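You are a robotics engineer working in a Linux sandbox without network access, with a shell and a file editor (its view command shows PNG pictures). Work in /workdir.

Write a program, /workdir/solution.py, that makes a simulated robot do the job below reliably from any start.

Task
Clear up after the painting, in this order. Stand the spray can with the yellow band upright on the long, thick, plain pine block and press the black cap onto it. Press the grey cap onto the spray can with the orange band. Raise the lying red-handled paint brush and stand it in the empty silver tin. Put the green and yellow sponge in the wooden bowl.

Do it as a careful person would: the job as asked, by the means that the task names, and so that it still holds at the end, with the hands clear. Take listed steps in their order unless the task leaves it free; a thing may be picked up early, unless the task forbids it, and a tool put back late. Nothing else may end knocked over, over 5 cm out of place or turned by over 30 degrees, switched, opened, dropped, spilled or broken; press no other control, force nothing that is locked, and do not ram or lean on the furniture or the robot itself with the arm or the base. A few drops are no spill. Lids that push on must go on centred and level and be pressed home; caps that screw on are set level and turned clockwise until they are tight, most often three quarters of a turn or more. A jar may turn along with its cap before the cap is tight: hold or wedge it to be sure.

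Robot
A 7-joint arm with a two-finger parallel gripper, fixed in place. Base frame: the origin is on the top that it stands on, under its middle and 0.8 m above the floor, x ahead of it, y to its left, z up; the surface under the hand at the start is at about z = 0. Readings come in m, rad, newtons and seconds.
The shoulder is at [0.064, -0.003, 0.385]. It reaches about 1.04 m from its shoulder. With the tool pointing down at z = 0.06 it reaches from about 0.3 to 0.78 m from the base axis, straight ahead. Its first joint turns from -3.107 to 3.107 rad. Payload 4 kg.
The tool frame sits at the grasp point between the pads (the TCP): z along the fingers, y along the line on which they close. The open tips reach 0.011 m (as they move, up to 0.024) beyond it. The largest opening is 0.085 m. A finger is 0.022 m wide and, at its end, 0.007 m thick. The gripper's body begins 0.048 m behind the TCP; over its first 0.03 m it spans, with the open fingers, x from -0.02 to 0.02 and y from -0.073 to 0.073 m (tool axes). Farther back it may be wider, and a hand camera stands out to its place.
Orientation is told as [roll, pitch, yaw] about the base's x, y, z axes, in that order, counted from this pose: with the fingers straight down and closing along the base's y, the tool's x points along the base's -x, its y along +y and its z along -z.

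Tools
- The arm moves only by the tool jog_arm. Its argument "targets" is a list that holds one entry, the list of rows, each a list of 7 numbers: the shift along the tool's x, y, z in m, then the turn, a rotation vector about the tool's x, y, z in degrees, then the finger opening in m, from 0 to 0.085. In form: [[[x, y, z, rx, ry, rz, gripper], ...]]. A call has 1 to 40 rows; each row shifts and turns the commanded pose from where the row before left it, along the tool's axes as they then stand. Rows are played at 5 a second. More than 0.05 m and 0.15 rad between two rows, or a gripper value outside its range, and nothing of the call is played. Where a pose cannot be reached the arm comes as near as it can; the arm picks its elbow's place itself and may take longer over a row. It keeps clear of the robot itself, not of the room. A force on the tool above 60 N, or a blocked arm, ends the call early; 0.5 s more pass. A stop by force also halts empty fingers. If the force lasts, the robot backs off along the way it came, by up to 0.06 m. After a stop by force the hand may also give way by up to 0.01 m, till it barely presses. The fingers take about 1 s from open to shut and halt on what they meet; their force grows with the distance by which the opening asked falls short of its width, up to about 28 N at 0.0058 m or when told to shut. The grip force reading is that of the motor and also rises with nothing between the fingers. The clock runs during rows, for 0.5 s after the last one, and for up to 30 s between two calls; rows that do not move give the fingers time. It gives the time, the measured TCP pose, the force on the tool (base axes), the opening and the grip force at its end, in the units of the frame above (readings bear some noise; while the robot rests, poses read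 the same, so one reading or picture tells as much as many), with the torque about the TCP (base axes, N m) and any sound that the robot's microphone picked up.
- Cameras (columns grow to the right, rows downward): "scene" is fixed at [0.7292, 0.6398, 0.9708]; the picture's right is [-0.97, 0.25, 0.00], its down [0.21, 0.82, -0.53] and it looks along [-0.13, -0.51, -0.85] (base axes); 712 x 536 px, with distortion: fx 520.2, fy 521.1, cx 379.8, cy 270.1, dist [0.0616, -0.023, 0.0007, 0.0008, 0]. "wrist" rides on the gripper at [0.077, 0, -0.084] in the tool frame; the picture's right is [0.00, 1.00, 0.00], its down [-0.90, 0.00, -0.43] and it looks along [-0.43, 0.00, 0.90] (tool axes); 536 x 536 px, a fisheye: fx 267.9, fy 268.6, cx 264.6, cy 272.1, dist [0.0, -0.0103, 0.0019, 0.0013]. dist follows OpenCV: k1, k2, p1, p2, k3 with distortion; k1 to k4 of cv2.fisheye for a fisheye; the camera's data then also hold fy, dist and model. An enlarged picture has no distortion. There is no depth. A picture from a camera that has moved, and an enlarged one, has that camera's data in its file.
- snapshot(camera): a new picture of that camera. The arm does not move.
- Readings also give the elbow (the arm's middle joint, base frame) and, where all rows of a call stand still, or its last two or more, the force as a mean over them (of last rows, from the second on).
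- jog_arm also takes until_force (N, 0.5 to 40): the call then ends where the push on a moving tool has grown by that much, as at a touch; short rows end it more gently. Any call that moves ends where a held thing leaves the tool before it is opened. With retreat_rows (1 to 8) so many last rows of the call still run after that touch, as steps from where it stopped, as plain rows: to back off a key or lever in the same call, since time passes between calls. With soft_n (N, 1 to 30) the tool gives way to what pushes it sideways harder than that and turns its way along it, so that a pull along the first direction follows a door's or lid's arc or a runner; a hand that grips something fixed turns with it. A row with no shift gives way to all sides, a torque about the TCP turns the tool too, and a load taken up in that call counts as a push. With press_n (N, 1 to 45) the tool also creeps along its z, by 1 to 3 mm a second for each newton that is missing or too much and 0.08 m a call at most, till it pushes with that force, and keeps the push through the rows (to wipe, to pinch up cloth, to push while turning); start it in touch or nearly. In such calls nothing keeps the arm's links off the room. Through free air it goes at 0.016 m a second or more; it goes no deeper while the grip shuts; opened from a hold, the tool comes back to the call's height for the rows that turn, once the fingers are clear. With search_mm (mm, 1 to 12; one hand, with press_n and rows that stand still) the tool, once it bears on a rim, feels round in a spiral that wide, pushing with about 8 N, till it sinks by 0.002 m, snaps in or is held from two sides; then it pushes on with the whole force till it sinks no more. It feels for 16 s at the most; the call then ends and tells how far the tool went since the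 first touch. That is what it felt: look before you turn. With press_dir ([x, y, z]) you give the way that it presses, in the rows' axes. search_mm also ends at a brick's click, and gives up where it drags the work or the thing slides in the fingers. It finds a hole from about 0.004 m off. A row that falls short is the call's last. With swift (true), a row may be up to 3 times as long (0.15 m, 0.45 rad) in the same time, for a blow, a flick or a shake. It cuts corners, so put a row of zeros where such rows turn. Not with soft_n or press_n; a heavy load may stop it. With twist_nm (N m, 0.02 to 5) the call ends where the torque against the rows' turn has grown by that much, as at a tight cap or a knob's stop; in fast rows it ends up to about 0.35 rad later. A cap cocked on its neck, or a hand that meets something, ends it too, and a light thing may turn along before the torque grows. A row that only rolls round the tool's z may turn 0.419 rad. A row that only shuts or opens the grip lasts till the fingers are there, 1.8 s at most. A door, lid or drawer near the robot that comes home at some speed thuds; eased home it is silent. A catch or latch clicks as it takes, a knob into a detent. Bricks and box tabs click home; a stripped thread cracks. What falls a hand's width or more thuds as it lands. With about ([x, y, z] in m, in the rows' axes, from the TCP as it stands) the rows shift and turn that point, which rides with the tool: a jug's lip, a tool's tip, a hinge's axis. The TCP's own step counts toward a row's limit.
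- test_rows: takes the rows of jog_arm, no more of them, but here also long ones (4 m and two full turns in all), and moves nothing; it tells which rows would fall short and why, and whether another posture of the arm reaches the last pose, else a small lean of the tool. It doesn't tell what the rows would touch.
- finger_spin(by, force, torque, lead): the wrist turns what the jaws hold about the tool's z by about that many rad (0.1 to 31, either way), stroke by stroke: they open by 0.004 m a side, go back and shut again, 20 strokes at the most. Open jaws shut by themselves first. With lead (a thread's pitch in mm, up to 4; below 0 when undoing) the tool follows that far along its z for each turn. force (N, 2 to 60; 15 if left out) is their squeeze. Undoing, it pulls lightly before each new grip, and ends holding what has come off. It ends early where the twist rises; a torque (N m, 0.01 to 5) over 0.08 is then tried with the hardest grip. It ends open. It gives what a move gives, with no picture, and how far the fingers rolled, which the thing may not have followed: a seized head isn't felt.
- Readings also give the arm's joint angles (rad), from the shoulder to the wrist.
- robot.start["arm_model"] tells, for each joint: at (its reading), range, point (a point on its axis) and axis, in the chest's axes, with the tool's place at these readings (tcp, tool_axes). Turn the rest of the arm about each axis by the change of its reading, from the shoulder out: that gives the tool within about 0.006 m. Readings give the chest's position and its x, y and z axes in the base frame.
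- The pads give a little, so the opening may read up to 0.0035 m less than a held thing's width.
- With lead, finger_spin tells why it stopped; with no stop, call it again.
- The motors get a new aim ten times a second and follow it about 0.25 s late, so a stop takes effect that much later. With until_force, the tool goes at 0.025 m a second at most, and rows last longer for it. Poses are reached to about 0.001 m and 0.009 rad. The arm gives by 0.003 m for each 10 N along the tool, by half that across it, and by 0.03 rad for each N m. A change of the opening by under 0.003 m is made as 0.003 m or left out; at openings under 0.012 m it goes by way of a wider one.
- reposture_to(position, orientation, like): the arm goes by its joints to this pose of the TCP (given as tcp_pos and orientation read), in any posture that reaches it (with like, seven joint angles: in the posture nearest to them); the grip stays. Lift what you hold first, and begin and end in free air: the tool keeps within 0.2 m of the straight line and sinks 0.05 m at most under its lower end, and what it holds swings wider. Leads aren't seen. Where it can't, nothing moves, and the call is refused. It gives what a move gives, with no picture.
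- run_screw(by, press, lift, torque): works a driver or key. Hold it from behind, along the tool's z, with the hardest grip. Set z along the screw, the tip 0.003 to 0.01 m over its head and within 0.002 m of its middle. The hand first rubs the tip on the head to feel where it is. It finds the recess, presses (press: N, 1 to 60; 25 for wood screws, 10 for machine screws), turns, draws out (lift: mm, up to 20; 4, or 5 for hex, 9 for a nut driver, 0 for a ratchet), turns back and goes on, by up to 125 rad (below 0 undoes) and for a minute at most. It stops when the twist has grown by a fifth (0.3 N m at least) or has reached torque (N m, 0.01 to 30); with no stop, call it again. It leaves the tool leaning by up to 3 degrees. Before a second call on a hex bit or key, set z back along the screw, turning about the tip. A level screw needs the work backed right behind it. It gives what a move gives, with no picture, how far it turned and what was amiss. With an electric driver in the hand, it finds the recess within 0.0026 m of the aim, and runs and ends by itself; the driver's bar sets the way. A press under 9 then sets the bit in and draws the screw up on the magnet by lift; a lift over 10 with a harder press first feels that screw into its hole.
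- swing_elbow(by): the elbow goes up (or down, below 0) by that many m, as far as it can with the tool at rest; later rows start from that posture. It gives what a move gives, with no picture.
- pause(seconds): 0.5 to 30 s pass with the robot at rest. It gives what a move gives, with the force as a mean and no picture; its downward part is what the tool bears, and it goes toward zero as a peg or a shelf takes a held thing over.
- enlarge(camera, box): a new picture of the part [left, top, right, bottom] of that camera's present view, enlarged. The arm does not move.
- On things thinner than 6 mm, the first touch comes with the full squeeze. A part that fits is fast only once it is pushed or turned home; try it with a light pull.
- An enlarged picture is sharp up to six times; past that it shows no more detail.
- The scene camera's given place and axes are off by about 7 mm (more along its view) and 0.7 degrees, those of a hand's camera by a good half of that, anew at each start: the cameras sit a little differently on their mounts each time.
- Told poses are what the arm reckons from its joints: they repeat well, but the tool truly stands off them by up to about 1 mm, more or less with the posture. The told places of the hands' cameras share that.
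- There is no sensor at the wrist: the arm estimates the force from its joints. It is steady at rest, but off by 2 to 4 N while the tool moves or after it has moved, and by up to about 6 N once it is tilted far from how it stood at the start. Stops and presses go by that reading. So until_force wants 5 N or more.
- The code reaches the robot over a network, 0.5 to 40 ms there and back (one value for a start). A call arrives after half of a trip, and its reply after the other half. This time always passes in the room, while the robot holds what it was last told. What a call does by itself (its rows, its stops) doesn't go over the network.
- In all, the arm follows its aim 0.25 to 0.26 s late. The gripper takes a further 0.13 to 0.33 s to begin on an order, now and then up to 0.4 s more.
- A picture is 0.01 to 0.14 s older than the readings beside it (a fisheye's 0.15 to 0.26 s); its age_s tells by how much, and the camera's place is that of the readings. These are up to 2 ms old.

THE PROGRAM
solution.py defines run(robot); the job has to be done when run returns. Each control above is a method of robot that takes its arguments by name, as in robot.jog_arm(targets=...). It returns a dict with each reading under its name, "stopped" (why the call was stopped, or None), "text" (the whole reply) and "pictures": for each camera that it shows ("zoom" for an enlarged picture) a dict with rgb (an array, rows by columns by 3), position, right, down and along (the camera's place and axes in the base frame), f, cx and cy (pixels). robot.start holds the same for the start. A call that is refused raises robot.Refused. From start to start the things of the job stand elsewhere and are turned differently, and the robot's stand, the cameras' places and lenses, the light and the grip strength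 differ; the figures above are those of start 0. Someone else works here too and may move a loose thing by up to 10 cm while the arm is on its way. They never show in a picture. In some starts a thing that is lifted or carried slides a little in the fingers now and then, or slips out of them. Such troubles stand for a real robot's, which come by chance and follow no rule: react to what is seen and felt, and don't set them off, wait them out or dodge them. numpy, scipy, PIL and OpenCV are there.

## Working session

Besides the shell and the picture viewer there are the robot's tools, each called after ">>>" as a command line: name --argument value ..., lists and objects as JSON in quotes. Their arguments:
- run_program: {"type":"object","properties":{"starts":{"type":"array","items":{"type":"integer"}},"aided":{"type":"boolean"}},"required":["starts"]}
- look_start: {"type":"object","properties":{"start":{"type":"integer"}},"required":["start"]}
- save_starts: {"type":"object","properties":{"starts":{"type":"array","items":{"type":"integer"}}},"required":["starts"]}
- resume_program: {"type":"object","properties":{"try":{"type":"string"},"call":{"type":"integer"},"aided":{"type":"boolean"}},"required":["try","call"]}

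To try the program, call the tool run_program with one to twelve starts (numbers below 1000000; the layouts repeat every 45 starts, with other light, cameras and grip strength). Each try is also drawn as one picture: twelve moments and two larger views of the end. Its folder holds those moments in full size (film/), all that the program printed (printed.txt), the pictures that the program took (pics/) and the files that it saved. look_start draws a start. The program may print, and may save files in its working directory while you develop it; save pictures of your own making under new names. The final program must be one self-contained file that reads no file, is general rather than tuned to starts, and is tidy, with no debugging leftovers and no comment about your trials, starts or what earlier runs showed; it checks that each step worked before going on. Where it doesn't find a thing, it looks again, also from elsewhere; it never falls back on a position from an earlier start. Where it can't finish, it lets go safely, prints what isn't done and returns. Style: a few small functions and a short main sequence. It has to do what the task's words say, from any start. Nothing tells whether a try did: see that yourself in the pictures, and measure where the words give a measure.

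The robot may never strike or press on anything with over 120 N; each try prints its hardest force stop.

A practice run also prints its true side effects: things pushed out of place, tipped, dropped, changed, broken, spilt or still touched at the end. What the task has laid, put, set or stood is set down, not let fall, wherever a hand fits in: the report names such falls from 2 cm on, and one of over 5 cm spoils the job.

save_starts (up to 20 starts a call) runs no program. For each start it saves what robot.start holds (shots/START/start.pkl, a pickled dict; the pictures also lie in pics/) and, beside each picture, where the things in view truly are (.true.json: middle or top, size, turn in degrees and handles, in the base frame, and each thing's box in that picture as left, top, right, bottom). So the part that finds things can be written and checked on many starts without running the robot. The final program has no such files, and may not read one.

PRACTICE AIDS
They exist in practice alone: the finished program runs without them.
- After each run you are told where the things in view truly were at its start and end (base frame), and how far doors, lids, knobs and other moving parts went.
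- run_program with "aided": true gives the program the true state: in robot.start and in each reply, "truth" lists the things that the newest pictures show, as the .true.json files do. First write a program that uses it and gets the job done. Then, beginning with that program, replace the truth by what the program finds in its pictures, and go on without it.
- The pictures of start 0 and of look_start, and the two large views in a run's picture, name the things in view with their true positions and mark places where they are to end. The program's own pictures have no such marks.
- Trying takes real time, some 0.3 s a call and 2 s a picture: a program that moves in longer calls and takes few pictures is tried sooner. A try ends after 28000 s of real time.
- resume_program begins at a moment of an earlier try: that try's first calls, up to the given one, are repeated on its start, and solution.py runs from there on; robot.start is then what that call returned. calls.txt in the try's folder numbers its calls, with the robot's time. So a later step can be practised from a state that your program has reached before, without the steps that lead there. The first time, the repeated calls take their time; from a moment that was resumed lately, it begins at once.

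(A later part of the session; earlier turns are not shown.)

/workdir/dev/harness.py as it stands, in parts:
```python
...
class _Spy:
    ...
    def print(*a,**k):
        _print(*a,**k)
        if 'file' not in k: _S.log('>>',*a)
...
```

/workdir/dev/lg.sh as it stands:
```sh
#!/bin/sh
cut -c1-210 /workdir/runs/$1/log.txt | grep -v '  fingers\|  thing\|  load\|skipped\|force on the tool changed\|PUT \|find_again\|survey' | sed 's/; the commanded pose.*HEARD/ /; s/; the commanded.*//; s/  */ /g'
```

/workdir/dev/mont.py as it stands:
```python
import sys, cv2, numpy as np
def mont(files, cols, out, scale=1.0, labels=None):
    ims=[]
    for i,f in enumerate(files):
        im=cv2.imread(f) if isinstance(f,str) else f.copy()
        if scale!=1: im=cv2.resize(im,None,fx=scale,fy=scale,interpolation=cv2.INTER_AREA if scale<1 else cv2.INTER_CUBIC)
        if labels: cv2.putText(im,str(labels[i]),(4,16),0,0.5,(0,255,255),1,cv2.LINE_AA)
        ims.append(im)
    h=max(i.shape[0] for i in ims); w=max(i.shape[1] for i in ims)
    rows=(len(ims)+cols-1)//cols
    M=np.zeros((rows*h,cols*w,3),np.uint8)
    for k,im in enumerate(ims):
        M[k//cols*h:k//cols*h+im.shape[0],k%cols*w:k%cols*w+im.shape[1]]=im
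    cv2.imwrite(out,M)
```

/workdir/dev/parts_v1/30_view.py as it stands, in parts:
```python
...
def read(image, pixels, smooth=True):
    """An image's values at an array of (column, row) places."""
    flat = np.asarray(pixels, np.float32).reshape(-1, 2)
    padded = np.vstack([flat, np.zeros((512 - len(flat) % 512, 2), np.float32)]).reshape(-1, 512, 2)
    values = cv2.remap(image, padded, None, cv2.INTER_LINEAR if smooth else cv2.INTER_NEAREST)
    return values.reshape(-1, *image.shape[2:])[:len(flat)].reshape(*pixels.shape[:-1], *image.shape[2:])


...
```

```bash
cd /workdir && tail -30 runs/034_start132/log.txt | cut -c1-220; cat runs/034_start132/printed.txt | tail -30; ls runs/034_start132 runs/034_start132/film; ls runs/034_start132/pics | tail -14
```

```text
[480 608s p159]   thing sponge 0.57/0.55/0.51 shown 0.6/0.9 err [2.9 0.2 0. ]
[484 612s p161]   thing sponge 0.53/0.48/0.49 shown 0.5/0.9 err [3. 0. 0.]
[488 615s p163]   thing sponge 0.47/0.35/0.46 shown 0.4/0.8 err [ 3.7 -0.6  0. ]
[491 632s p163] find_again sponge
[494 633s p165]   near sponge 0.66 err [ 2.6 -1.2  0. ] [0. 0. 1.]
[494 633s p165] found sponge 0.63/0.60/0.58 shown 0.6/1.0 err [ 2.6 -1.2  0. ] [0. 0. 1.]
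[494 633s p165] TAKE sponge grip [4] 0.29 [ 0.85  1.4   0.    0.57 -0.    1.18  1.44] [0.   0.   0.13]
[505 669s p167]   thing sponge 0.65/0.70/0.53 shown 1.0/1.0 err [1.6 0.5 0. ]
[509 672s p169]   thing sponge 0.61/0.65/0.49 shown 1.0/0.9 err [1.5 0.8 0. ]
[513 676s p171]   thing sponge 0.53/0.55/0.44 shown 1.0/0.7 err [2.  0.6 0. ]
[517 679s p173]   thing sponge 0.44/0.48/0.29 shown 1.0/0.5 err [1.2 1.1 0. ]
[518 682s p173]   fingers 0.045 0.0464 6.9
[522 685s p175]   load sponge 0.46/0.47/0.37 shown 0.8/0.5 err [ 1.2 -1.1 -8.3] slid [-0. 13.] -0.02 0.0464 6.5
[522 685s p175] BRING sponge bowl 1.08 [ 0.519 -0.051  0.063]
[529 694s p177]   load sponge 0.45/0.57/0.24 shown 0.7/0.7 err [ 0.2  0.  -1.9] slid [1. 6.] -0.07 0.0464 6.0
[529 694s p177]   thing bowl 0.52/0.07/0.52 shown 0.0/1.0 err [ 2.9 -2.6 -1. ]
[535 699s p179]   load sponge 0.50/0.51/0.41 shown 0.8/0.6 err [ 0.5 -0.6 -2. ] slid [1. 6.] -0.07 0.0464 6.0
[535 699s p179]   thing bowl 0.51/0.07/0.51 shown 0.0/1.0 err [ 2.9 -2.6 -1. ]
[541 704s p181]   load sponge 0.61/0.62/0.45 shown 0.8/0.4 err [-0.3 -0.3 -1.6] slid [1. 6.] -0.07 0.0464 6.5
[541 704s p181]   thing bowl 0.49/0.42/0.47 shown 0.5/1.0 err [ 3.1 -2.4 -1. ]
[543 707s p181] PUT sponge bowl 1.08 [-0.    0.95  0.    1.63  0.24  0.74  0.59] [0.05 0.05 0.12]
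[547 709s p183]   load sponge 0.55/0.54/0.41 shown 0.8/0.3 err [ 0.4 -0.5 -1.7] slid [1. 6.] -0.07 0.0464 6.1
[547 709s p183]   thing bowl 0.37/0.22/0.37 shown 0.2/0.6 err [ 3.1 -2.4 -1. ]
[551 713s p185]   load sponge 0.49/0.46/0.42 shown 0.8/0.3 err [-0.3 -0.4 -2.5] slid [1. 6.] -0.07 0.0464 6.4
[551 713s p185]   thing bowl 0.44/0.39/0.41 shown 0.5/0.7 err [ 0.5 -2.3 -1. ]
[552 722s p185] let go [ 0.5134 -0.0549  0.0522] [-0.2 -1.4  1.3] 0.0464 [ 0.5089 -0.0595  0.0201]
[556 730s p185] find_again sponge
[559 731s p187]   near sponge 0.52 err [-36.9 -43.6 -87.2] [ 0.48 -0.04  0.88]
[559 731s p187] found sponge 0.53/0.60/0.27 shown 1.0/0.4 err [-36.9 -43.6 -87.2] [ 0.48 -0.04  0.88]
[559 731s p187] TAKE sponge grip [4] 0.63 [0.11 1.07 0.   1.36 0.35 1.13 0.55] [0.   0.   0.13]
    r=f(*a,**k)
  File "solution.py", line 1402, in take
    reach_for(hand, room, name, way, grip.taking, way.stops)
    ~~~~~~~~~^^^^^^^^^^^^^^^^^^^^^^^^^^^^^^^^^^^^^^^^^^^^^^^
  File "solution.py", line 1384, in reach_for
    close_in(hand, room, name, way, stops, lambda: room.things[name] @ relative)
    ~~~~~~~~^^^^^^^^^^^^^^^^^^^^^^^^^^^^^^^^^^^^^^^^^^^^^^^^^^^^^^^^^^^^^^^^^^^^
  File "solution.py", line 1636, in g
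    r=f(*a,**k)
  File "solution.py", line 1373, in close_in
    keep_watch(hand, room, target, way, wanted)
    ~~~~~~~~~~^^^^^^^^^^^^^^^^^^^^^^^^^^^^^^^^^
  File "solution.py", line 1359, in keep_watch
    watch(hand, room, target)
    ~~~~~^^^^^^^^^^^^^^^^^^^^
  File "solution.py", line 1352, in watch
    follow_thing(room, name, [clear_view(room, name, view, others) for view in views])
    ~~~~~~~~~~~~^^^^^^^^^^^^^^^^^^^^^^^^^^^^^^^^^^^^^^^^^^^^^^^^^^^^^^^^^^^^^^^^^^^^^^
  File "solution.py", line 1636, in g
    r=f(*a,**k)
  File "solution.py", line 1332, in follow_thing
    for other, likeness_there in search(shape, rest, views, open_spots(room, name, last[:3, 3], 0.14), 2)[:1]:
                                 ~~~~~~^^^^^^^^^^^^^^^^^^^^^^^^^^^^^^^^^^^^^^^^^^^^^^^^^^^^^^^^^^^^^^^^^^
  File "solution.py", line 578, in search
    top = np.argmin(np.linalg.norm(tops[:, :2], axis=1))
    return _wrapfunc(a, 'argmin', axis=axis, out=out, **kwds)
    return bound(*args, **kwds)
ValueError: attempt to get argmin of an empty sequence
runs/034_start132:
calls.txt
film
film.png
log.txt
looks.pkl
pics
printed.txt
room.pkl
solution.py

runs/034_start132/film:
00_0s.png
01_170s.png
02_304s.png
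03_414s.png
04_483s.png
05_517s.png
06_550s.png
07_615s.png
08_675s.png
09_699s.png
10_713s.png
11_751s.png
576_scene.json
576_scene.png
579_wrist.json
579_wrist.png
580_scene.json
580_scene.png
587_wrist.json
587_wrist.png
588_scene.json
588_scene.png
594_wrist.json
594_wrist.png
595_scene.json
595_scene.png
```

```bash
cd /workdir && grep -n "" runs/034_start122/log.txt | sed -n '/TAKE brush/,$p' | cut -c1-230 | head -120
```

```text
90:[323 413s p106] TAKE brush grip [65, 81] 1.34 [0.61 1.45 0.   0.49 0.32 1.13 0.17] [0.   0.   0.12]
91:[330 426s p108]   thing brush 0.70/0.70/0.62 shown 1.0/1.0 err [ 0.9 -0.5 -0.5]
92:[334 429s p110]   thing brush 0.68/0.69/0.60 shown 1.0/1.0 err [ 0.3 -1.7 -0.5]
93:[338 433s p112]   thing brush 0.65/0.66/0.57 shown 1.0/1.0 err [ 0.  -2.1 -0.5]
94:[342 436s p114]   thing brush 0.62/0.60/0.55 shown 0.8/0.8 err [ 0.9 -0.6 -0.5]
95:[343 439s p114]   fingers 0 0.0248 33.5
96:[347 442s p116]   load brush 0.54/0.30/0.61 shown 0.6/0.8 err [-1.4  1.2  0.6] slid [ 1. -1.] 0.01 0.0244 33.2
97:[347 442s p116] BRING brush tin 1.36 [1.034 0.109 0.147]
98:[353 449s p118]   load brush 0.53/0.32/0.58 shown 0.6/0.8 err [-1.9  0.7  0.7] slid [ 1. -1.] 0.01 0.024 32.7
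99:[353 449s p118]   thing tin 0.61/0.21/0.61 shown 0.7/1.0 err [-0.3 -1.   0. ]
100:[354 451s p118] reposture_to STOP the held thing left the tool; the commanded pose is now the measured one HEARD None [ 1.3  0.  -1.1] [0.723  0.2504 0.1138] 0.0
101:[354 451s p118] >> brush: the held thing left the tool; the commanded pose is now the measured one
102:[354 451s p118] RECOVER [0.723 0.25  0.114]
103:[355 453s p118] LOST brush [0.723 0.25  0.114]
104:[356 457s p118] find_again brush
105:[359 458s p120]   near brush 0.66 err [ 0.5 -1.5 -0.5] [0. 0. 1.]
106:[367 471s p122]   near brush 0.67 err [ 0.7 -0.7 -0.5] [0. 0. 1.]
107:[367 471s p122] found brush 0.63/0.57/0.60 shown 0.7/1.0 err [ 0.7 -0.7 -0.5] [0. 0. 1.]
108:[367 471s p122] TAKE brush grip [65, 81] 2.24 [ 0.45  1.52  0.    0.31  0.31  1.33 -0.09] [0.   0.   0.12]
109:[376 487s p124]   thing brush 0.66/0.64/0.60 shown 1.0/1.0 err [-0.6 -1.6 -0.5]
110:[380 490s p126]   thing brush 0.67/0.66/0.59 shown 1.0/1.0 err [-0.7 -2.  -0.5]
111:[384 494s p128]   thing brush 0.62/0.60/0.56 shown 1.0/1.0 err [-1.  -2.4 -0.5]
112:[388 497s p130]   thing brush 0.55/0.49/0.53 shown 0.8/0.8 err [-0.8 -1.8 -0.5]
113:[389 500s p130]   fingers 0 0.0 23.2
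114:[390 503s p130] >> brush: the fingers missed it
115:[390 503s p130] RECOVER [0.751 0.231 0.036]
116:[395 510s p130] find_again brush
117:[398 511s p132]   near brush 0.69 err [ 0.8 -1.6 -0.5] [0. 0. 1.]
118:[398 511s p132] found brush 0.66/0.66/0.59 shown 1.0/1.0 err [ 0.8 -1.6 -0.5] [0. 0. 1.]
119:[398 511s p132] TAKE brush grip [103, 119] 2.81 [ 0.43  1.41  0.    0.59  0.34  0.93 -0.06] [0.   0.   0.12]
120:[404 518s p134]   thing brush 0.66/0.66/0.59 shown 1.0/1.0 err [ 0.6 -1.6 -0.5]
121:[408 522s p136]   thing brush 0.64/0.64/0.57 shown 0.9/1.0 err [ 0.2 -2.3 -0.5]
122:[412 525s p138]   thing brush 0.60/0.55/0.56 shown 0.6/1.0 err [ 1.2 -2.3 -0.5]
123:[416 529s p140]   thing brush 0.55/0.50/0.50 shown 0.4/0.8 err [ 1.5 -2.1 -0.5]
124:[417 531s p140]   fingers 0 0.0264 33.5
125:[418 532s p140] jog_arm STOP stopped in row 3: the held thing left the tool; the commanded pose is now the measured one HEARD None [1.9 1.1 0.8] [0.7959 0.243  0.0459] 0.0
126:[418 532s p140] >> brush: stopped in row 3: the held thing left the tool; the commanded pose is now the measured one
127:[418 532s p140] RECOVER [0.796 0.243 0.046]
128:[419 534s p140] LOST brush [0.796 0.243 0.046]
129:[420 537s p140] find_again brush
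130:[423 538s p142]   near brush 0.64 err [ 0.2 -1.2 -0.5] [0. 0. 1.]
131:[427 543s p144]   near brush 0.66 err [ 0.  -0.2 -0.5] [0. 0. 1.]
132:[427 543s p144] found brush 0.64/0.62/0.58 shown 0.9/1.0 err [ 0.  -0.2 -0.5] [0. 0. 1.]
133:[427 543s p144] TAKE brush grip [103, 119] 3.18 [ 0.42  1.47  0.    0.44  0.34  1.05 -0.13] [0.   0.   0.12]
134:[433 552s p146]   thing brush 0.67/0.67/0.58 shown 1.0/1.0 err [-0.8 -1.1 -0.5]
135:[437 555s p148]   thing brush 0.65/0.63/0.58 shown 0.9/1.0 err [-0.9 -1.6 -0.5]
136:[441 559s p150]   thing brush 0.59/0.50/0.57 shown 0.6/1.0 err [-0.4 -0.1 -0.5]
137:[445 562s p152]   thing brush 0.55/0.47/0.53 shown 0.4/0.8 err [-0.5 -0.5 -0.5]
138:[446 565s p152] jog_arm STOP stopped in row 2: the held thing left the tool; the commanded pose is now the measured one HEARD None [1.3 0.4 1.6] [0.8063 0.2336 0.037 ] 0.0
139:[446 565s p152]   fingers 0 0.0 23.5
140:[447 567s p152] >> brush: the fingers missed it
141:[447 567s p152] RECOVER [0.807 0.234 0.037]
142:[452 574s p152] find_again brush
143:[455 575s p154]   near brush 0.69 err [ 0.7 -1.8 -0.5] [0. 0. 1.]
144:[455 575s p154] found brush 0.66/0.70/0.55 shown 1.0/1.0 err [ 0.7 -1.8 -0.5] [0. 0. 1.]
145:[455 575s p154] DRAW [-0.05  0.   -0.  ]
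146:[458 584s p154]   fingers 0.0 0.0 24.7
147:[462 586s p156]   thing brush 0.60/0.56/0.55 shown 0.7/1.0 err [ 0.9 -1.3 -0.5]
148:[466 589s p158]   thing brush 0.61/0.57/0.55 shown 0.7/1.0 err [ 1.  -1.3 -0.5]
149:[470 593s p160]   thing brush 0.61/0.60/0.53 shown 0.6/1.0 err [ 0.6 -2.  -0.5]
150:[471 597s p160] jog_arm STOP stopped in row 16: the force on the tool changed by as much as was asked; the commanded pose now lies on the row's line, as far along as the tool got HEARD None [1.5 0.  0.9] [0.7019 0.1846 0.0421]
151:[473 602s p160] find_again brush
152:[476 604s p162]   near brush 0.61 err [ 1.1 -0.8 -0.5] [0. 0. 1.]
153:[480 607s p164]   near brush 0.63 err [ 1.1 -0.8 -0.5] [0. 0. 1.]
154:[480 607s p164] found brush 0.61/0.59/0.55 shown 1.0/1.0 err [ 1.1 -0.8 -0.5] [0. 0. 1.]
155:[480 607s p164] DRAW [-0.05  0.   -0.  ]
156:[482 614s p164]   fingers 0.0 0.0 23.9
157:[486 616s p166]   thing brush 0.62/0.60/0.56 shown 0.7/1.0 err [ 0.5 -0.8 -0.5]
158:[490 619s p168]   thing brush 0.61/0.58/0.55 shown 0.7/1.0 err [ 0.9 -1.  -0.5]
159:[494 623s p170]   thing brush 0.62/0.61/0.54 shown 0.6/1.0 err [ 0.8 -1.8 -0.5]
160:[495 627s p170] jog_arm STOP stopped in row 16: the force on the tool changed by as much as was asked; the commanded pose now lies on the row's line, as far along as the tool got HEARD None [-0.2  0.4 -0.6] [0.6963 0.1846 0.04
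161:[497 633s p170] find_again brush
162:[500 634s p172]   near brush 0.6 err [ 1.2 -0.6 -0.5] [0. 0. 1.]
163:[500 634s p172] found brush 0.60/0.60/0.52 shown 0.9/1.0 err [ 1.2 -0.6 -0.5] [0. 0. 1.]
164:[500 634s p172] DRAW [-0.04 -0.09 -0.  ]
165:[502 640s p172]   fingers 0.0 0.0 24.3
166:[506 642s p174]   thing brush 0.64/0.62/0.56 shown 0.8/0.9 err [ 1.2 -0.7 -0.5]
167:[510 646s p176]   thing brush 0.63/0.60/0.56 shown 0.7/0.9 err [ 1.3 -0.7 -0.5]
168:[514 649s p178]   thing brush 0.65/0.64/0.56 shown 0.6/0.9 err [ 1.3 -0.9 -0.5]
169:[515 654s p178] jog_arm STOP stopped in row 16: the force on the tool changed by as much as was asked; the commanded pose now lies on the row's line, as far along as the tool got HEARD None [1.8 1.  0.2] [0.676  0.1842 0.0423]
170:[517 661s p178] find_again brush
171:[520 662s p180]   near brush 0.6 err [ 0.8 -0.1 -0.5] [0. 0. 1.]
172:[524 666s p182]   near brush 0.61 err [ 0.7 -0.4 -0.5] [0. 0. 1.]
173:[524 666s p182] found brush 0.59/0.58/0.52 shown 1.0/1.0 err [ 0.7 -0.4 -0.5] [0. 0. 1.]
174:[524 666s p182] DRAW [-0.05 -0.05 -0.  ]
175:[527 675s p182]   fingers 0.0 0.0 24.1
176:[531 677s p184]   thing brush 0.65/0.62/0.56 shown 0.7/0.9 err [ 0.2 -0.8 -0.5]
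177:[535 680s p186]   thing brush 0.63/0.60/0.56 shown 0.7/0.9 err [ 0.  -0.4 -0.5]
178:[539 684s p188]   thing brush 0.66/0.65/0.55 shown 0.6/0.9 err [ 0.1 -1.2 -0.5]
179:[540 687s p188] jog_arm STOP stopped in row 14: the force on the tool changed by as much as was asked; the commanded pose now lies on the row's line, as far along as the tool got HEARD None [ 1.7 -0.7 -0.3] [0.6711 0.1764 0.04
180:[542 694s p188] find_again brush
181:[545 695s p190]   near brush 0.58 err [ 0.8 -0.9 -0.5] [0. 0. 1.]
182:[549 699s p192]   near brush 0.61 err [ 0.9 -0.9 -0.5] [0. 0. 1.]
183:[549 699s p192] found brush 0.61/0.62/0.51 shown 1.0/1.0 err [ 0.9 -0.9 -0.5] [0. 0. 1.]
184:[549 699s p192] DRAW [-0.05 -0.05 -0.  ]
185:[551 705s p192]   fingers 0.0 0.0 24.6
186:[555 707s p194]   thing brush 0.65/0.63/0.55 shown 0.7/0.9 err [ 0.4 -1.2 -0.5]
187:[559 710s p196]   thing brush 0.64/0.61/0.55 shown 0.7/0.9 err [ 0.6 -1.2 -0.5]
188:[563 714s p198]   thing brush 0.65/0.64/0.55 shown 0.6/0.9 err [ 0.5 -1.9 -0.5]
189:[564 718s p198] jog_arm STOP stopped in row 16: the force on the tool changed by as much as was asked; the commanded pose now lies on the row's line, as far along as the tool got HEARD None [0.3 0.9 0.4] [0.6706 0.1741 0.0423]
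190:[566 724s p198] find_again brush
191:[569 725s p200]   near brush 0.59 err [ 0.9 -0.4 -0.5] [0. 0. 1.]
192:[573 729s p202]   near brush 0.61 err [ 0.8 -0.5 -0.5] [0. 0. 1.]
193:[573 729s p202] found brush 0.59/0.61/0.49 shown 1.0/1.0 err [ 0.8 -0.5 -0.5] [0. 0. 1.]
194:[573 729s p202] DRAW [-0.04 -0.09 -0.  ]
195:[575 737s p202]   fingers 0.0 0.0 24.4
196:[579 739s p204]   thing brush 0.66/0.65/0.56 shown 0.7/0.8 err [ 0.8 -0.9 -0.5]
197:[583 742s p206]   thing brush 0.64/0.62/0.55 shown 0.7/0.8 err [ 0.6 -1.1 -0.5]
198:[587 746s p208]   thing brush 0.66/0.65/0.55 shown 0.6/0.8 err [ 0.  -1.2 -0.5]
199:[588 750s p208] jog_arm STOP stopped in row 16: the force on the tool changed by as much as was asked; the commanded pose now lies on the row's line, as far along as the tool got HEARD None [ 1.3 -0.1  0.8] [0.6647 0.1691 0.04
200:[590 758s p208] find_again brush
201:[593 759s p210]   near brush 0.57 err [ 0.1 -0.4 -0.5] [0. 0. 1.]
202:[597 762s p212]   near brush 0.59 err [ 0.  -0.6 -0.5] [0. 0. 1.]
203:[597 762s p212] found brush 0.57/0.60/0.47 shown 1.0/1.0 err [ 0.  -0.6 -0.5] [0. 0. 1.]
204:[597 762s p212] DRAW [-0.05 -0.05 -0.  ]
205:[599 770s p212]   fingers 0.0 0.0 24.5
206:[603 772s p214]   thing brush 0.66/0.65/0.56 shown 0.7/0.8 err [ 0.1 -1.4 -0.5]
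207:[607 775s p216]   thing brush 0.66/0.64/0.56 shown 0.7/0.8 err [-0.  -1.4 -0.5]
208:[611 779s p218]   thing brush 0.67/0.66/0.57 shown 0.6/0.8 err [-0.2 -1.6 -0.5]
209:[612 783s p218] jog_arm STOP stopped in row 15: the force on the tool changed by as much as was asked; the commanded pose now lies on the row's line, as far along as the tool got HEARD None [0.7 0.4 0.3] [0.662  0.1597 0.0423]
```

```bash
cd /workdir && dev/lg.sh 034_start122 | sed -n '/\[612/,$p' | cut -c1-190 | grep -v '  near'; python - <<'E'
exec(open('/workdir/dev/lib.py').read())
F=sorted(glob.glob('runs/034_start132/pics/*.png'))[-6:]
mont([cv2.resize(cv2.imread(f),(536,536)) if 'wrist' in f else cv2.imread(f)[:,100:636] for f in F[::2]+F[1::2]],3,'view/a.png');print(F)
E
```

```text
['runs/034_start132/pics/579_wrist.png', 'runs/034_start132/pics/580_scene.png', 'runs/034_start132/pics/587_wrist.png', 'runs/034_start132/pics/588_scene.png', 'runs/034_start132/pics/594_wrist.png', 'runs/034_start132/pics/595_scene.png']
```

View /workdir/view/a.png

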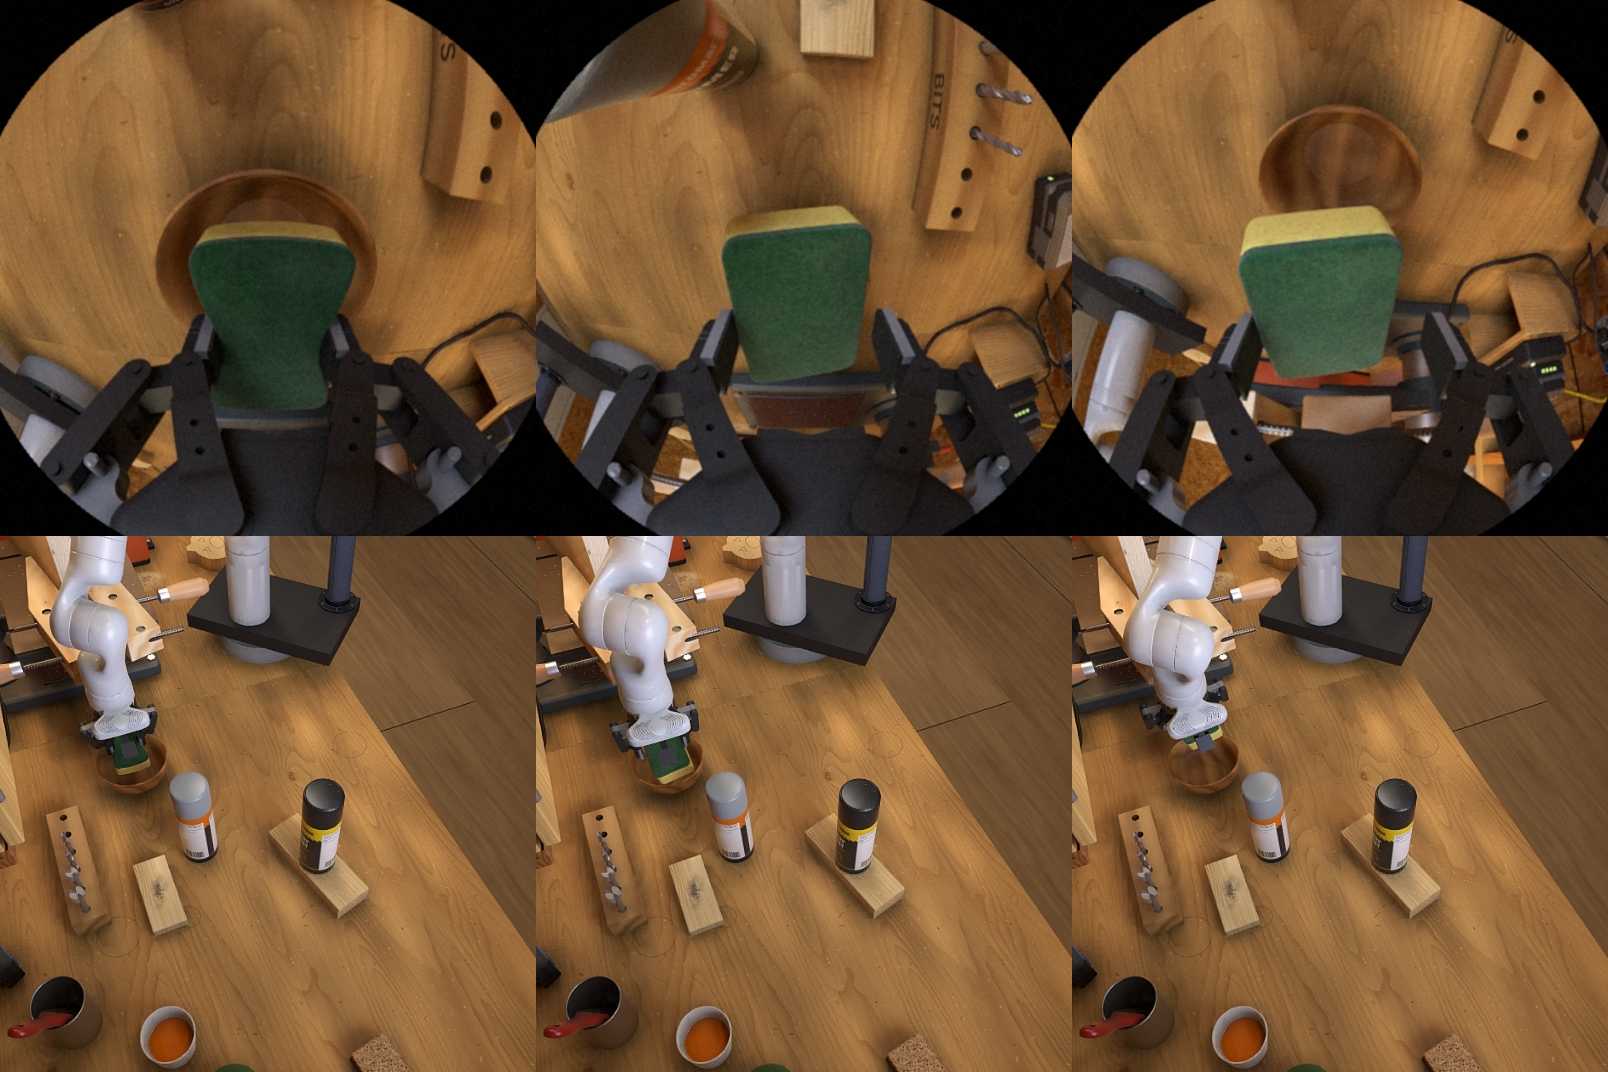

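```bash
cd /workdir && sed -n '575,600p' runs/034_start132/calls.txt | cut -c1-260; cat dev/resume.py; python - <<'E'
exec(open('/workdir/dev/lib.py').read())
F=sorted(glob.glob('runs/034_start132/pics/*wrist.png'))[-8:]
mont([cv2.resize(cv2.imread(f)[190:450,130:390],(400,400),interpolation=cv2.INTER_CUBIC) for f in F],4,'view/a.png');print(F)
E
```

```text
import pickle as _pk2
_RUN='@RUN@'
_D=_pk2.load(open(f'/workdir/runs/{_RUN}/room.pkl','rb'))
def survey(hand,room):
    _H.append(hand)
    room.things=dict(_D['things']);room.clutter=cKDTree(_D['clutter']);room.bench=cKDTree(_D['bench']);room.unsure=set()
    for k,(f,b) in _D['cams'].items(): hand.cameras[k].fix,hand.cameras[k].bench=f,b
    with open(f'/workdir/runs/{_RUN}/looks.pkl','rb') as f:
        while True:
            try: L=_pk2.load(f)
            except EOFError: break
            if L['n']<=@CALL@ and L['what'] in('again','thing'):
                room.things[L['name']]=L['pose']
                if 'cap' in L['name'] and L['pose'][2,3]>.1: room.snapped.add(L['name'])
    room.unsure=set(@UNSURE@)
    hand.asked=hand.opening;return True
class _R2:
    def __init__(s,r):
        s.r=r;s.Refused=r.Refused;now=r.pause(seconds=.5)
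        s.start={**now,'arm_model':_D['start']['arm_model'],'chest position':_D['start']['chest position'],'pictures':{'scene':r.snapshot(camera='scene')['pictures']['scene']}}
    def __getattr__(s,k): return getattr(s.r,k)
_run2=run
def run(robot): _run2(_R2(robot))
['runs/034_start132/pics/550_wrist.png', 'runs/034_start132/pics/557_wrist.png', 'runs/034_start132/pics/563_wrist.png', 'runs/034_start132/pics/569_wrist.png', 'runs/034_start132/pics/575_wrist.png', 'runs/034_start132/pics/579_wrist.png', 'runs/034_start132/pics/587_wrist.png', 'runs/034_start132/pics/594_wrist.png']
```

View /workdir/view/a.png

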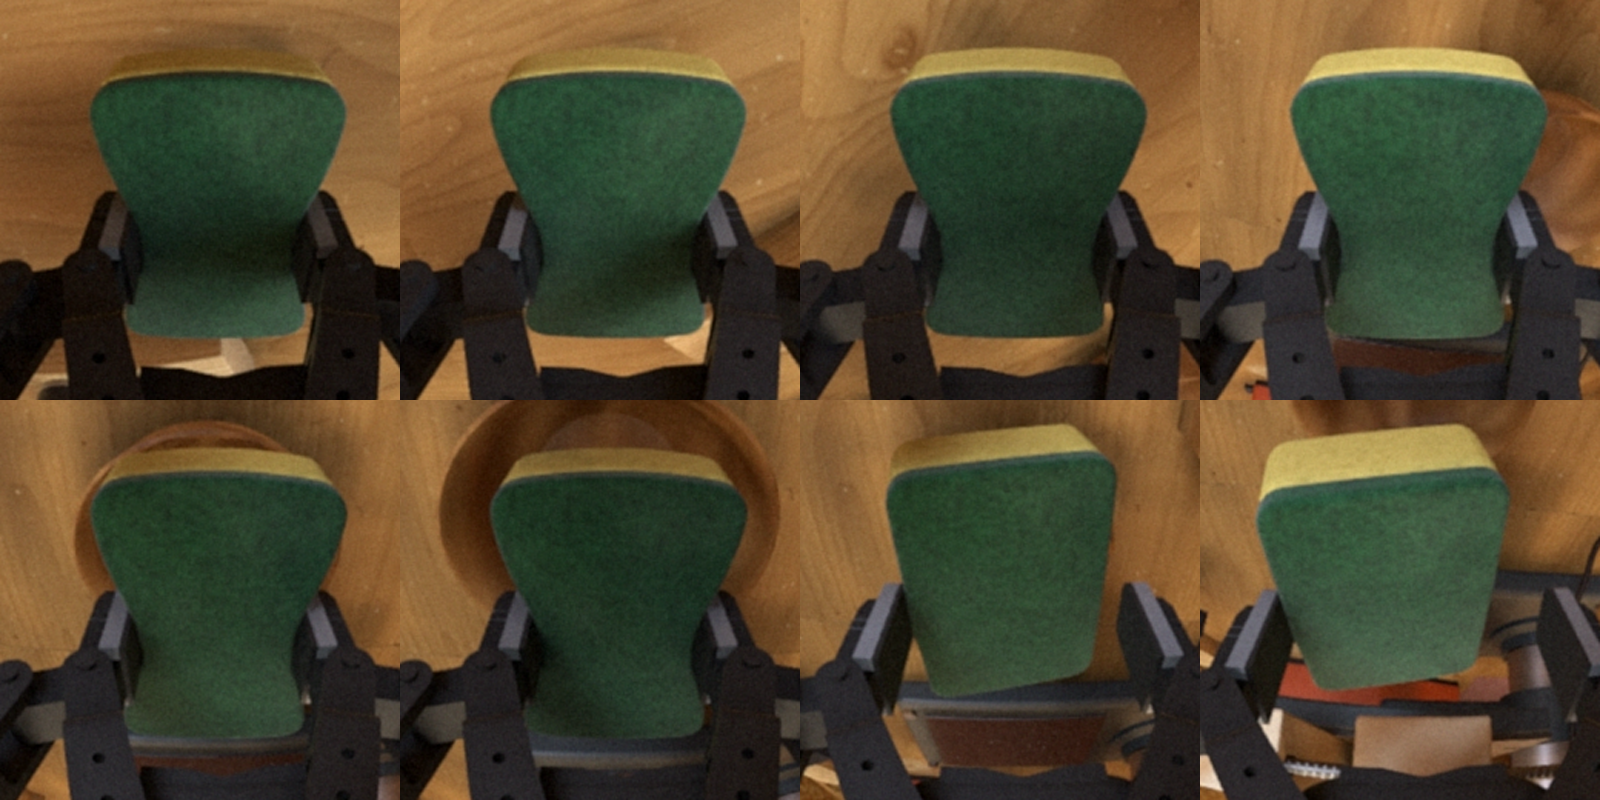

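```bash
cd /workdir && wc -l runs/034_start132/calls.txt; tail -22 runs/034_start132/calls.txt | cut -c1-260; grep -h "sponge" runs/03[0-4]*/log.txt | grep found | awk '{print}' | cut -c1-140 | tail -30
```

```text
566 runs/034_start132/calls.txt
545 708.6 s pause
546 708.6 s snapshot
547 708.6 s snapshot
548 711.9 s jog_arm
549 712.9 s pause
550 712.9 s snapshot
551 712.9 s snapshot
552 722.2 s jog_arm
553 724.1 s jog_arm
554 726.3 s jog_arm
555 728.1 s jog_arm
556 730.0 s jog_arm
557 731.0 s pause
558 731.0 s snapshot
559 731.1 s snapshot
560 745.9 s reposture_to
561 747.2 s reposture_to
562 748.9 s jog_arm
563 749.6 s jog_arm
564 750.6 s pause
565 750.6 s snapshot
566 750.6 s snapshot
[540 826s p191] found sponge 0.64/0.64/0.57 shown 1.0/1.0 err [-0.3 -0.3  0. ] [0. 0. 1.]
[580 904s p207] found sponge 0.65/0.64/0.58 shown 1.0/1.0 err [-0.4 -0.1  0. ] [-0. -0.  1.]
[620 984s p223] found sponge 0.67/0.68/0.59 shown 1.0/1.0 err [0.2 0.7 0. ] [ 0. -0.  1.]
[660 1063s p239] found sponge 0.68/0.69/0.58 shown 1.0/1.0 err [-0.4  0.3  0. ] [-0. -0.  1.]
[700 1144s p255] found sponge 0.64/0.63/0.57 shown 1.0/1.0 err [0.5 0.5 0. ] [0. 0. 1.]
[740 1220s p271] found sponge 0.65/0.63/0.59 shown 1.0/1.0 err [0.3 0.3 0. ] [-0.  0.  1.]
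[780 1300s p287] found sponge 0.65/0.63/0.59 shown 1.0/1.0 err [ 0.  1. -0.] [0. 0. 1.]
[820 1377s p303] found sponge 0.67/0.67/0.58 shown 1.0/1.0 err [ 0.1  0.2 -0. ] [ 0. -0.  1.]
[860 1455s p319] found sponge 0.66/0.66/0.58 shown 1.0/1.0 err [0. 0. 0.] [-0. -0.  1.]
[900 1530s p335] found sponge 0.65/0.64/0.59 shown 1.0/1.0 err [ 0.1  0.4 -0. ] [ 0. -0.  1.]
[940 1605s p351] found sponge 0.67/0.69/0.58 shown 1.0/1.0 err [0.4 0.7 0. ] [0. 0. 1.]
[980 1676s p367] found sponge 0.64/0.62/0.57 shown 1.0/1.0 err [ 0.1  0.1 -0. ] [-0.  0.  1.]
[1020 1754s p383] found sponge 0.67/0.67/0.59 shown 1.0/1.0 err [-0.1  0.5 -0. ] [-0. -0.  1.]
[1060 1831s p399] found sponge 0.66/0.67/0.57 shown 1.0/1.0 err [-0.3 -0.1  0. ] [0. 0. 1.]
[1100 1909s p415] found sponge 0.65/0.62/0.59 shown 1.0/1.0 err [0.2 0.5 0. ] [-0.  0.  1.]
[1140 1989s p431] found sponge 0.67/0.68/0.58 shown 1.0/1.0 err [-0.1  0.1 -0. ] [0. 0. 1.]
[346 454s p117] found sponge 0.61/0.57/0.56 shown 0.7/0.8 err [1.8 1.4 0. ] [0. 0. 1.]
[404 535s p139] found sponge 0.47/0.38/0.51 shown 1.0/1.0 err [1.7 1.  1.1] [0.01 0.   1.  ]
[430 544s p140] found sponge 0.57/0.57/0.50 shown 1.0/1.0 err [-1.4 -1.7 -1.4] [0.2  0.04 0.98]
[352 495s p115] found sponge 0.63/0.63/0.56 shown 0.8/1.0 err [1.3 0.1 0. ] [0. 0. 1.]
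[501 847s p160] found sponge 0.40/0.49/0.26 shown 1.0/1.0 err [0.4 2.5 1.6] [ 0.   -0.02  1.  ]
[847 1092s p306] found sponge 0.48/0.46/0.44 shown 1.0/1.0 err [-2.5 -2.  -0.8] [-0.04 -0.05  1.  ]
[506 677s p173] found sponge 0.46/0.50/0.31 shown 1.0/0.5 err [-0.   1.   0.7] [-0.12 -0.03  0.99]
[436 557s p146] found sponge 0.62/0.61/0.56 shown 0.8/1.0 err [-0.1  1.4  0. ] [0. 0. 1.]
[495 650s p168] found sponge 0.59/0.67/0.44 shown 1.0/1.0 err [ 0.1 -2.5 -1.7] [-0.16  0.01  0.99]
[401 529s p134] found sponge 0.54/0.60/0.41 shown 1.0/1.0 err [1.4 0.8 0.9] [ 0.   -0.01  1.  ]
[410 511s p135] found sponge 0.56/0.63/0.44 shown 1.0/1.0 err [0.1 0.1 0.2] [0.07 0.02 1.  ]
[390 511s p130] found sponge 0.59/0.69/0.42 shown 1.0/1.0 err [-1.4  2.3  3.3] [-0.04  0.01  1.  ]
[494 633s p165] found sponge 0.63/0.60/0.58 shown 0.6/1.0 err [ 2.6 -1.2  0. ] [0. 0. 1.]
[559 731s p187] found sponge 0.53/0.60/0.27 shown 1.0/0.4 err [-36.9 -43.6 -87.2] [ 0.48 -0.04  0.88]
```

```bash
cd /workdir && cat > solution.py <<'E'
import numpy as np
def show(robot,tag):
    r=robot.pause(seconds=.5);v=robot.snapshot(camera='wrist')
    print(tag,np.round(r['tcp_pos'],3),r['opening'],r['grasp_force'],np.round(r['ft_force'],1),[(t['name'],t['centre']) for t in v['truth'] if t['name'] in('sponge','wooden candy bowl')])
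def run(robot):
    show(robot,'start')
    for o in (0.085,0.045,0.085,0.025,0.085,0.0,0.085):
        robot.jog_arm(targets=[[[0]*6+[o]]*4]);show(robot,o)
    for k in range(2):
        robot.jog_arm(targets=[[[0,.02,0,0,0,0,.085],[0,-.02,0,0,0,0,.085]]*4]);show(robot,'shake')
    robot.jog_arm(targets=[[[0,.06,0,0,0,0,.085],[0,-.06,0,0,0,0,.085]]*4],swift=True);show(robot,'swift')
E
```

```text
(no output)
```

>>> resume_program --try "034_start132" --call 556 --aided true

```text
start 132: the program ran to its end; ended at 767 s after 32 calls; force stops 0; side effects: sponge tipped; sponge was dropped, not set down; sponge was let fall 9 cm into its place; picture: runs/035_start132/film.png
truly, at the start (base frame, m): black spray paint can middle [0.499, 0.577, 0.089], turned 57.0 degrees; pine offcut middle [0.569, 0.357, 0.019], turned -120.0 degrees; gray primer spray can middle [0.612, 0.143, 0.089], turned -21.0 degrees; paint brush middle [0.725, 0.352, 0.008], turned -141.0 degrees; brush tin middle [0.969, 0.11, 0.055], turned 65.0 degrees; sponge middle [0.728, 0.615, 0.016]; wooden candy bowl middle [0.509, -0.055, 0.031], turned 43.0 degrees
truly, at the end (base frame, m): black spray paint can middle [0.571, 0.358, 0.127], turned 41.0 degrees; pine offcut middle [0.569, 0.357, 0.019], turned -120.0 degrees; gray primer spray can middle [0.613, 0.143, 0.089], turned -20.0 degrees; paint brush middle [0.991, 0.116, 0.106], turned -163.0 degrees; brush tin middle [0.969, 0.11, 0.055], turned 65.0 degrees; sponge middle [0.595, 0.013, 0.045]; wooden candy bowl middle [0.509, -0.055, 0.031], turned 43.0 degrees; lid middle [0.613, 0.143, 0.173], turned -131.0 degrees; thin twist bit middle [0.728, -0.049, 0.058], turned -135.0 degrees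; thick twist bit middle [0.757, -0.021, 0.058], turned -135.0 degrees; rear clamp handle middle [0.528, -0.229, 0.24], turned to -0.0 degrees (shut -288.0, open 3600.0); bit stand middle [0.742, -0.035, 0.023], turned -135.0 degrees; medium forstner bit middle [0.785, 0.007, 0.058], turned -135.0 degrees; marked pine slat middle [0.728, 0.12, 0.01], turned -135.0 degrees; large forstner bit middle [0.813, 0.036, 0.058], turned -135.0 degrees; wooden handscrew clamp middle [0.368, -0.248, 0.236], turned -135.0 degrees
truly, parts that move: paint cupboard door turns from 0 (shut) to 110 (open) degrees: 0 at the start, 0 to 0 on the way, 0 at the end; front clamp handle turns from -288 (shut) to 3600 (open) degrees: -0 at the start, -0 to -0 on the way, -0 at the end; handscrew jaw slides from -4 (shut) to 50 (open) mm: -0 at the start, -0 to -0 on the way, -0 at the end; rear clamp handle turns from -288 (shut) to 3600 (open) degrees: -0 at the start, -0 to -0 on the way, -0 at the end; sanding drawer slides from 0 (shut) to 360 (open) mm: 0 at the start, 0 to 0 on the way, 0 at the end; marking drawer slides from 0 (shut) to 360 (open) mm: 0 at the start, 0 to 0 on the way, 0 at the end
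start [ 0.566 -0.004  0.186] 0.0684 0.0 [-1.5 -0.9  0.1] [('sponge', [0.56, -0.004, 0.153]), ('wooden candy bowl', [0.509, -0.055, 0.031])]
0.085 [ 0.566 -0.004  0.186] 0.0852 0.1 [-1.4 -0.7  0.2] [('sponge', [0.555, 0.003, 0.159]), ('wooden candy bowl', [0.509, -0.055, 0.031])]
0.045 [ 0.566 -0.004  0.186] 0.0452 0.0 [-1.6 -1.  -0.1] [('sponge', [0.567, -0.013, 0.148]), ('wooden candy bowl', [0.509, -0.055, 0.031])]
0.085 [ 0.566 -0.004  0.186] 0.0852 0.1 [-0.2  0.  -1. ] [('sponge', [0.555, 0.003, 0.159]), ('wooden candy bowl', [0.509, -0.055, 0.031])]
0.025 [ 0.566 -0.004  0.185] 0.0248 0.0 [-0.1 -0.3 -1. ] [('sponge', [0.573, -0.019, 0.144]), ('wooden candy bowl', [0.509, -0.055, 0.031])]
0.085 [ 0.566 -0.004  0.185] 0.0852 0.2 [-0.2 -0.3 -1.1] [('sponge', [0.555, 0.003, 0.159]), ('wooden candy bowl', [0.509, -0.055, 0.031])]
0.0 [ 0.566 -0.004  0.186] 0.0012 23.0 [-0.2 -1.  -0.6] [('sponge', [0.574, -0.016, 0.136]), ('wooden candy bowl', [0.509, -0.055, 0.031])]
0.085 [ 0.566 -0.004  0.186] 0.0852 0.1 [-0.3 -1.  -0.7] [('sponge', [0.595, 0.013, 0.045]), ('wooden candy bowl', [0.509, -0.055, 0.031])]
shake [ 0.566 -0.004  0.185] 0.0852 0.1 [ 0.7 -1.6  0.1] [('sponge', [0.595, 0.013, 0.045]), ('wooden candy bowl', [0.509, -0.055, 0.031])]
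shake [ 0.566 -0.004  0.185] 0.0852 0.2 [ 0.7 -0.9 -0.6] [('sponge', [0.595, 0.013, 0.045]), ('wooden candy bowl', [0.509, -0.055, 0.031])]
swift [ 0.566 -0.004  0.185] 0.0852 0.1 [ 0.5 -2.5 -0.8] [('sponge', [0.595, 0.013, 0.045]), ('wooden candy bowl', [0.509, -0.055, 0.031])]
```

```bash
cd /workdir && cat > solution.py <<'E'
import numpy as np
from scipy.spatial.transform import Rotation
def show(robot,tag):
    r=robot.pause(seconds=.5);v=robot.snapshot(camera='wrist')
    print(tag,np.round(r['tcp_pos'],3),r['opening'],r['grasp_force'],np.round(r['ft_force'],1),[(t['name'],t['centre']) for t in v['truth'] if t['name'] in('sponge','wooden candy bowl')]);return r
def up(robot,r,dz,o):
    R=Rotation.from_euler('xyz',r['orientation']).as_matrix()@np.diag([-1,1,-1]);n=int(abs(dz)/.008)+1
    robot.jog_arm(targets=[[[*(R.T@[0,0,dz/n]).tolist(),0,0,0,o]]*n]);return show(robot,f'up {dz}')
def run(robot):
    r=show(robot,'start')
    r=up(robot,r,.04,.068)
    r=up(robot,r,-.04,.068)
    for k in range(3):
        for o in (0.0,0.068):
            robot.jog_arm(targets=[[[0]*6+[o]]*4]);show(robot,o)
        r=up(robot,r,.055,.068)
        r=up(robot,r,-.043,.068)
E
```

```text
(no output)
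```

>>> resume_program --try "034_start132" --call 553 --aided true

```text
start 132: the program ran to its end; ended at 777 s after 44 calls; force stops 0; side effects: none; picture: runs/036_start132/film.png
truly, at the start (base frame, m): black spray paint can middle [0.499, 0.577, 0.089], turned 57.0 degrees; pine offcut middle [0.569, 0.357, 0.019], turned -120.0 degrees; gray primer spray can middle [0.612, 0.143, 0.089], turned -21.0 degrees; paint brush middle [0.725, 0.352, 0.008], turned -141.0 degrees; brush tin middle [0.969, 0.11, 0.055], turned 65.0 degrees; sponge middle [0.728, 0.615, 0.016]; wooden candy bowl middle [0.509, -0.055, 0.031], turned 43.0 degrees
truly, at the end (base frame, m): black spray paint can middle [0.571, 0.358, 0.127], turned 41.0 degrees; pine offcut middle [0.569, 0.357, 0.019], turned -120.0 degrees; gray primer spray can middle [0.613, 0.143, 0.089], turned -20.0 degrees; paint brush middle [0.991, 0.116, 0.106], turned -163.0 degrees; brush tin middle [0.969, 0.11, 0.055], turned 65.0 degrees; sponge middle [0.528, -0.068, 0.041]; wooden candy bowl middle [0.529, -0.073, 0.031], turned 41.0 degrees; thin twist bit middle [0.728, -0.049, 0.058], turned -135.0 degrees; rear clamp handle middle [0.528, -0.229, 0.24], turned to -0.0 degrees (shut -288.0, open 3600.0); bit stand middle [0.742, -0.035, 0.023], turned -135.0 degrees; lid middle [0.613, 0.143, 0.173], turned -131.0 degrees; thick twist bit middle [0.757, -0.021, 0.058], turned -135.0 degrees; wooden handscrew clamp middle [0.368, -0.248, 0.236], turned -135.0 degrees; medium forstner bit middle [0.785, 0.007, 0.058], turned -135.0 degrees; handscrew jaw middle [0.306, -0.181, 0.236], slid to -0.0 (shut -0.004, open 0.05); marked pine slat middle [0.728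, 0.12, 0.01], turned -135.0 degrees
truly, parts that move: paint cupboard door turns from 0 (shut) to 110 (open) degrees: 0 at the start, 0 to 0 on the way, 0 at the end; front clamp handle turns from -288 (shut) to 3600 (open) degrees: -0 at the start, -0 to -0 on the way, -0 at the end; handscrew jaw slides from -4 (shut) to 50 (open) mm: -0 at the start, -0 to -0 on the way, -0 at the end; rear clamp handle turns from -288 (shut) to 3600 (open) degrees: -0 at the start, -0 to -0 on the way, -0 at the end; sanding drawer slides from 0 (shut) to 360 (open) mm: 0 at the start, 0 to 0 on the way, 0 at the end; marking drawer slides from 0 (shut) to 360 (open) mm: 0 at the start, 0 to 0 on the way, 0 at the end
start [ 0.514 -0.055  0.052] 0.0684 0.0 [ 0.  -0.9  0.6] [('sponge', [0.51, -0.056, 0.038]), ('wooden candy bowl', [0.509, -0.055, 0.031])]
up 0.04 [ 0.514 -0.055  0.092] 0.0684 0.0 [-0.6 -1.1 -0.6] [('sponge', [0.508, -0.053, 0.059]), ('wooden candy bowl', [0.509, -0.055, 0.031])]
up -0.04 [ 0.514 -0.055  0.053] 0.0684 0.2 [-0.6 -1.   0.5] [('sponge', [0.51, -0.054, 0.035]), ('wooden candy bowl', [0.509, -0.055, 0.031])]
0.0 [ 0.516 -0.056  0.056] 0.0068 25.0 [ 1.3 -0.6  6.2] [('sponge', [0.512, -0.056, 0.028]), ('wooden candy bowl', [0.509, -0.055, 0.031])]
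0.068 [ 0.516 -0.056  0.06 ] 0.0688 0.3 [ 0.1  0.2 -0.1] [('sponge', [0.512, -0.057, 0.039]), ('wooden candy bowl', [0.509, -0.055, 0.031])]
up 0.055 [ 0.514 -0.055  0.107] 0.0688 0.1 [ 1.  -0.6 -0.8] [('sponge', [0.509, -0.053, 0.074]), ('wooden candy bowl', [0.509, -0.055, 0.031])]
up -0.043 [ 0.514 -0.055  0.064] 0.0688 0.1 [ 0.7 -0.5  0.5] [('sponge', [0.51, -0.054, 0.037]), ('wooden candy bowl', [0.509, -0.055, 0.031])]
0.0 [ 0.514 -0.055  0.064] 0.0052 4.7 [-1.3 -0.3  1.9] [('sponge', [0.525, -0.067, 0.031]), ('wooden candy bowl', [0.522, -0.066, 0.031])]
0.068 [ 0.514 -0.055  0.065] 0.0692 0.0 [ 0.7 -2.   2.5] [('sponge', [0.532, -0.073, 0.038]), ('wooden candy bowl', [0.524, -0.07, 0.031])]
up 0.055 [ 0.514 -0.054  0.118] 0.0684 0.1 [ 0.5 -1.  -0.5] [('sponge', [0.527, -0.067, 0.04]), ('wooden candy bowl', [0.526, -0.07, 0.031])]
up -0.043 [ 0.514 -0.055  0.076] 0.0684 0.0 [ 0.1 -1.6  0.5] [('sponge', [0.527, -0.067, 0.04]), ('wooden candy bowl', [0.526, -0.07, 0.031])]
0.0 [ 0.514 -0.055  0.075] 0.0028 2.8 [-0.4 -0.9  0.4] [('sponge', [0.529, -0.07, 0.035]), ('wooden candy bowl', [0.526, -0.071, 0.031])]
0.068 [ 0.514 -0.055  0.076] 0.0688 0.1 [-0.9 -0.7  2.9] [('sponge', [0.537, -0.078, 0.042]), ('wooden candy bowl', [0.529, -0.073, 0.031])]
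up 0.055 [ 0.514 -0.055  0.13 ] 0.068 0.1 [ 0.5 -1.9 -0.4] [('sponge', [0.528, -0.068, 0.041]), ('wooden candy bowl', [0.529, -0.073, 0.031])]
up -0.043 [ 0.514 -0.055  0.087] 0.068 0.0 [-0.5 -2.  -0.8] [('sponge', [0.528, -0.068, 0.041]), ('wooden candy bowl', [0.529, -0.073, 0.031])]
```

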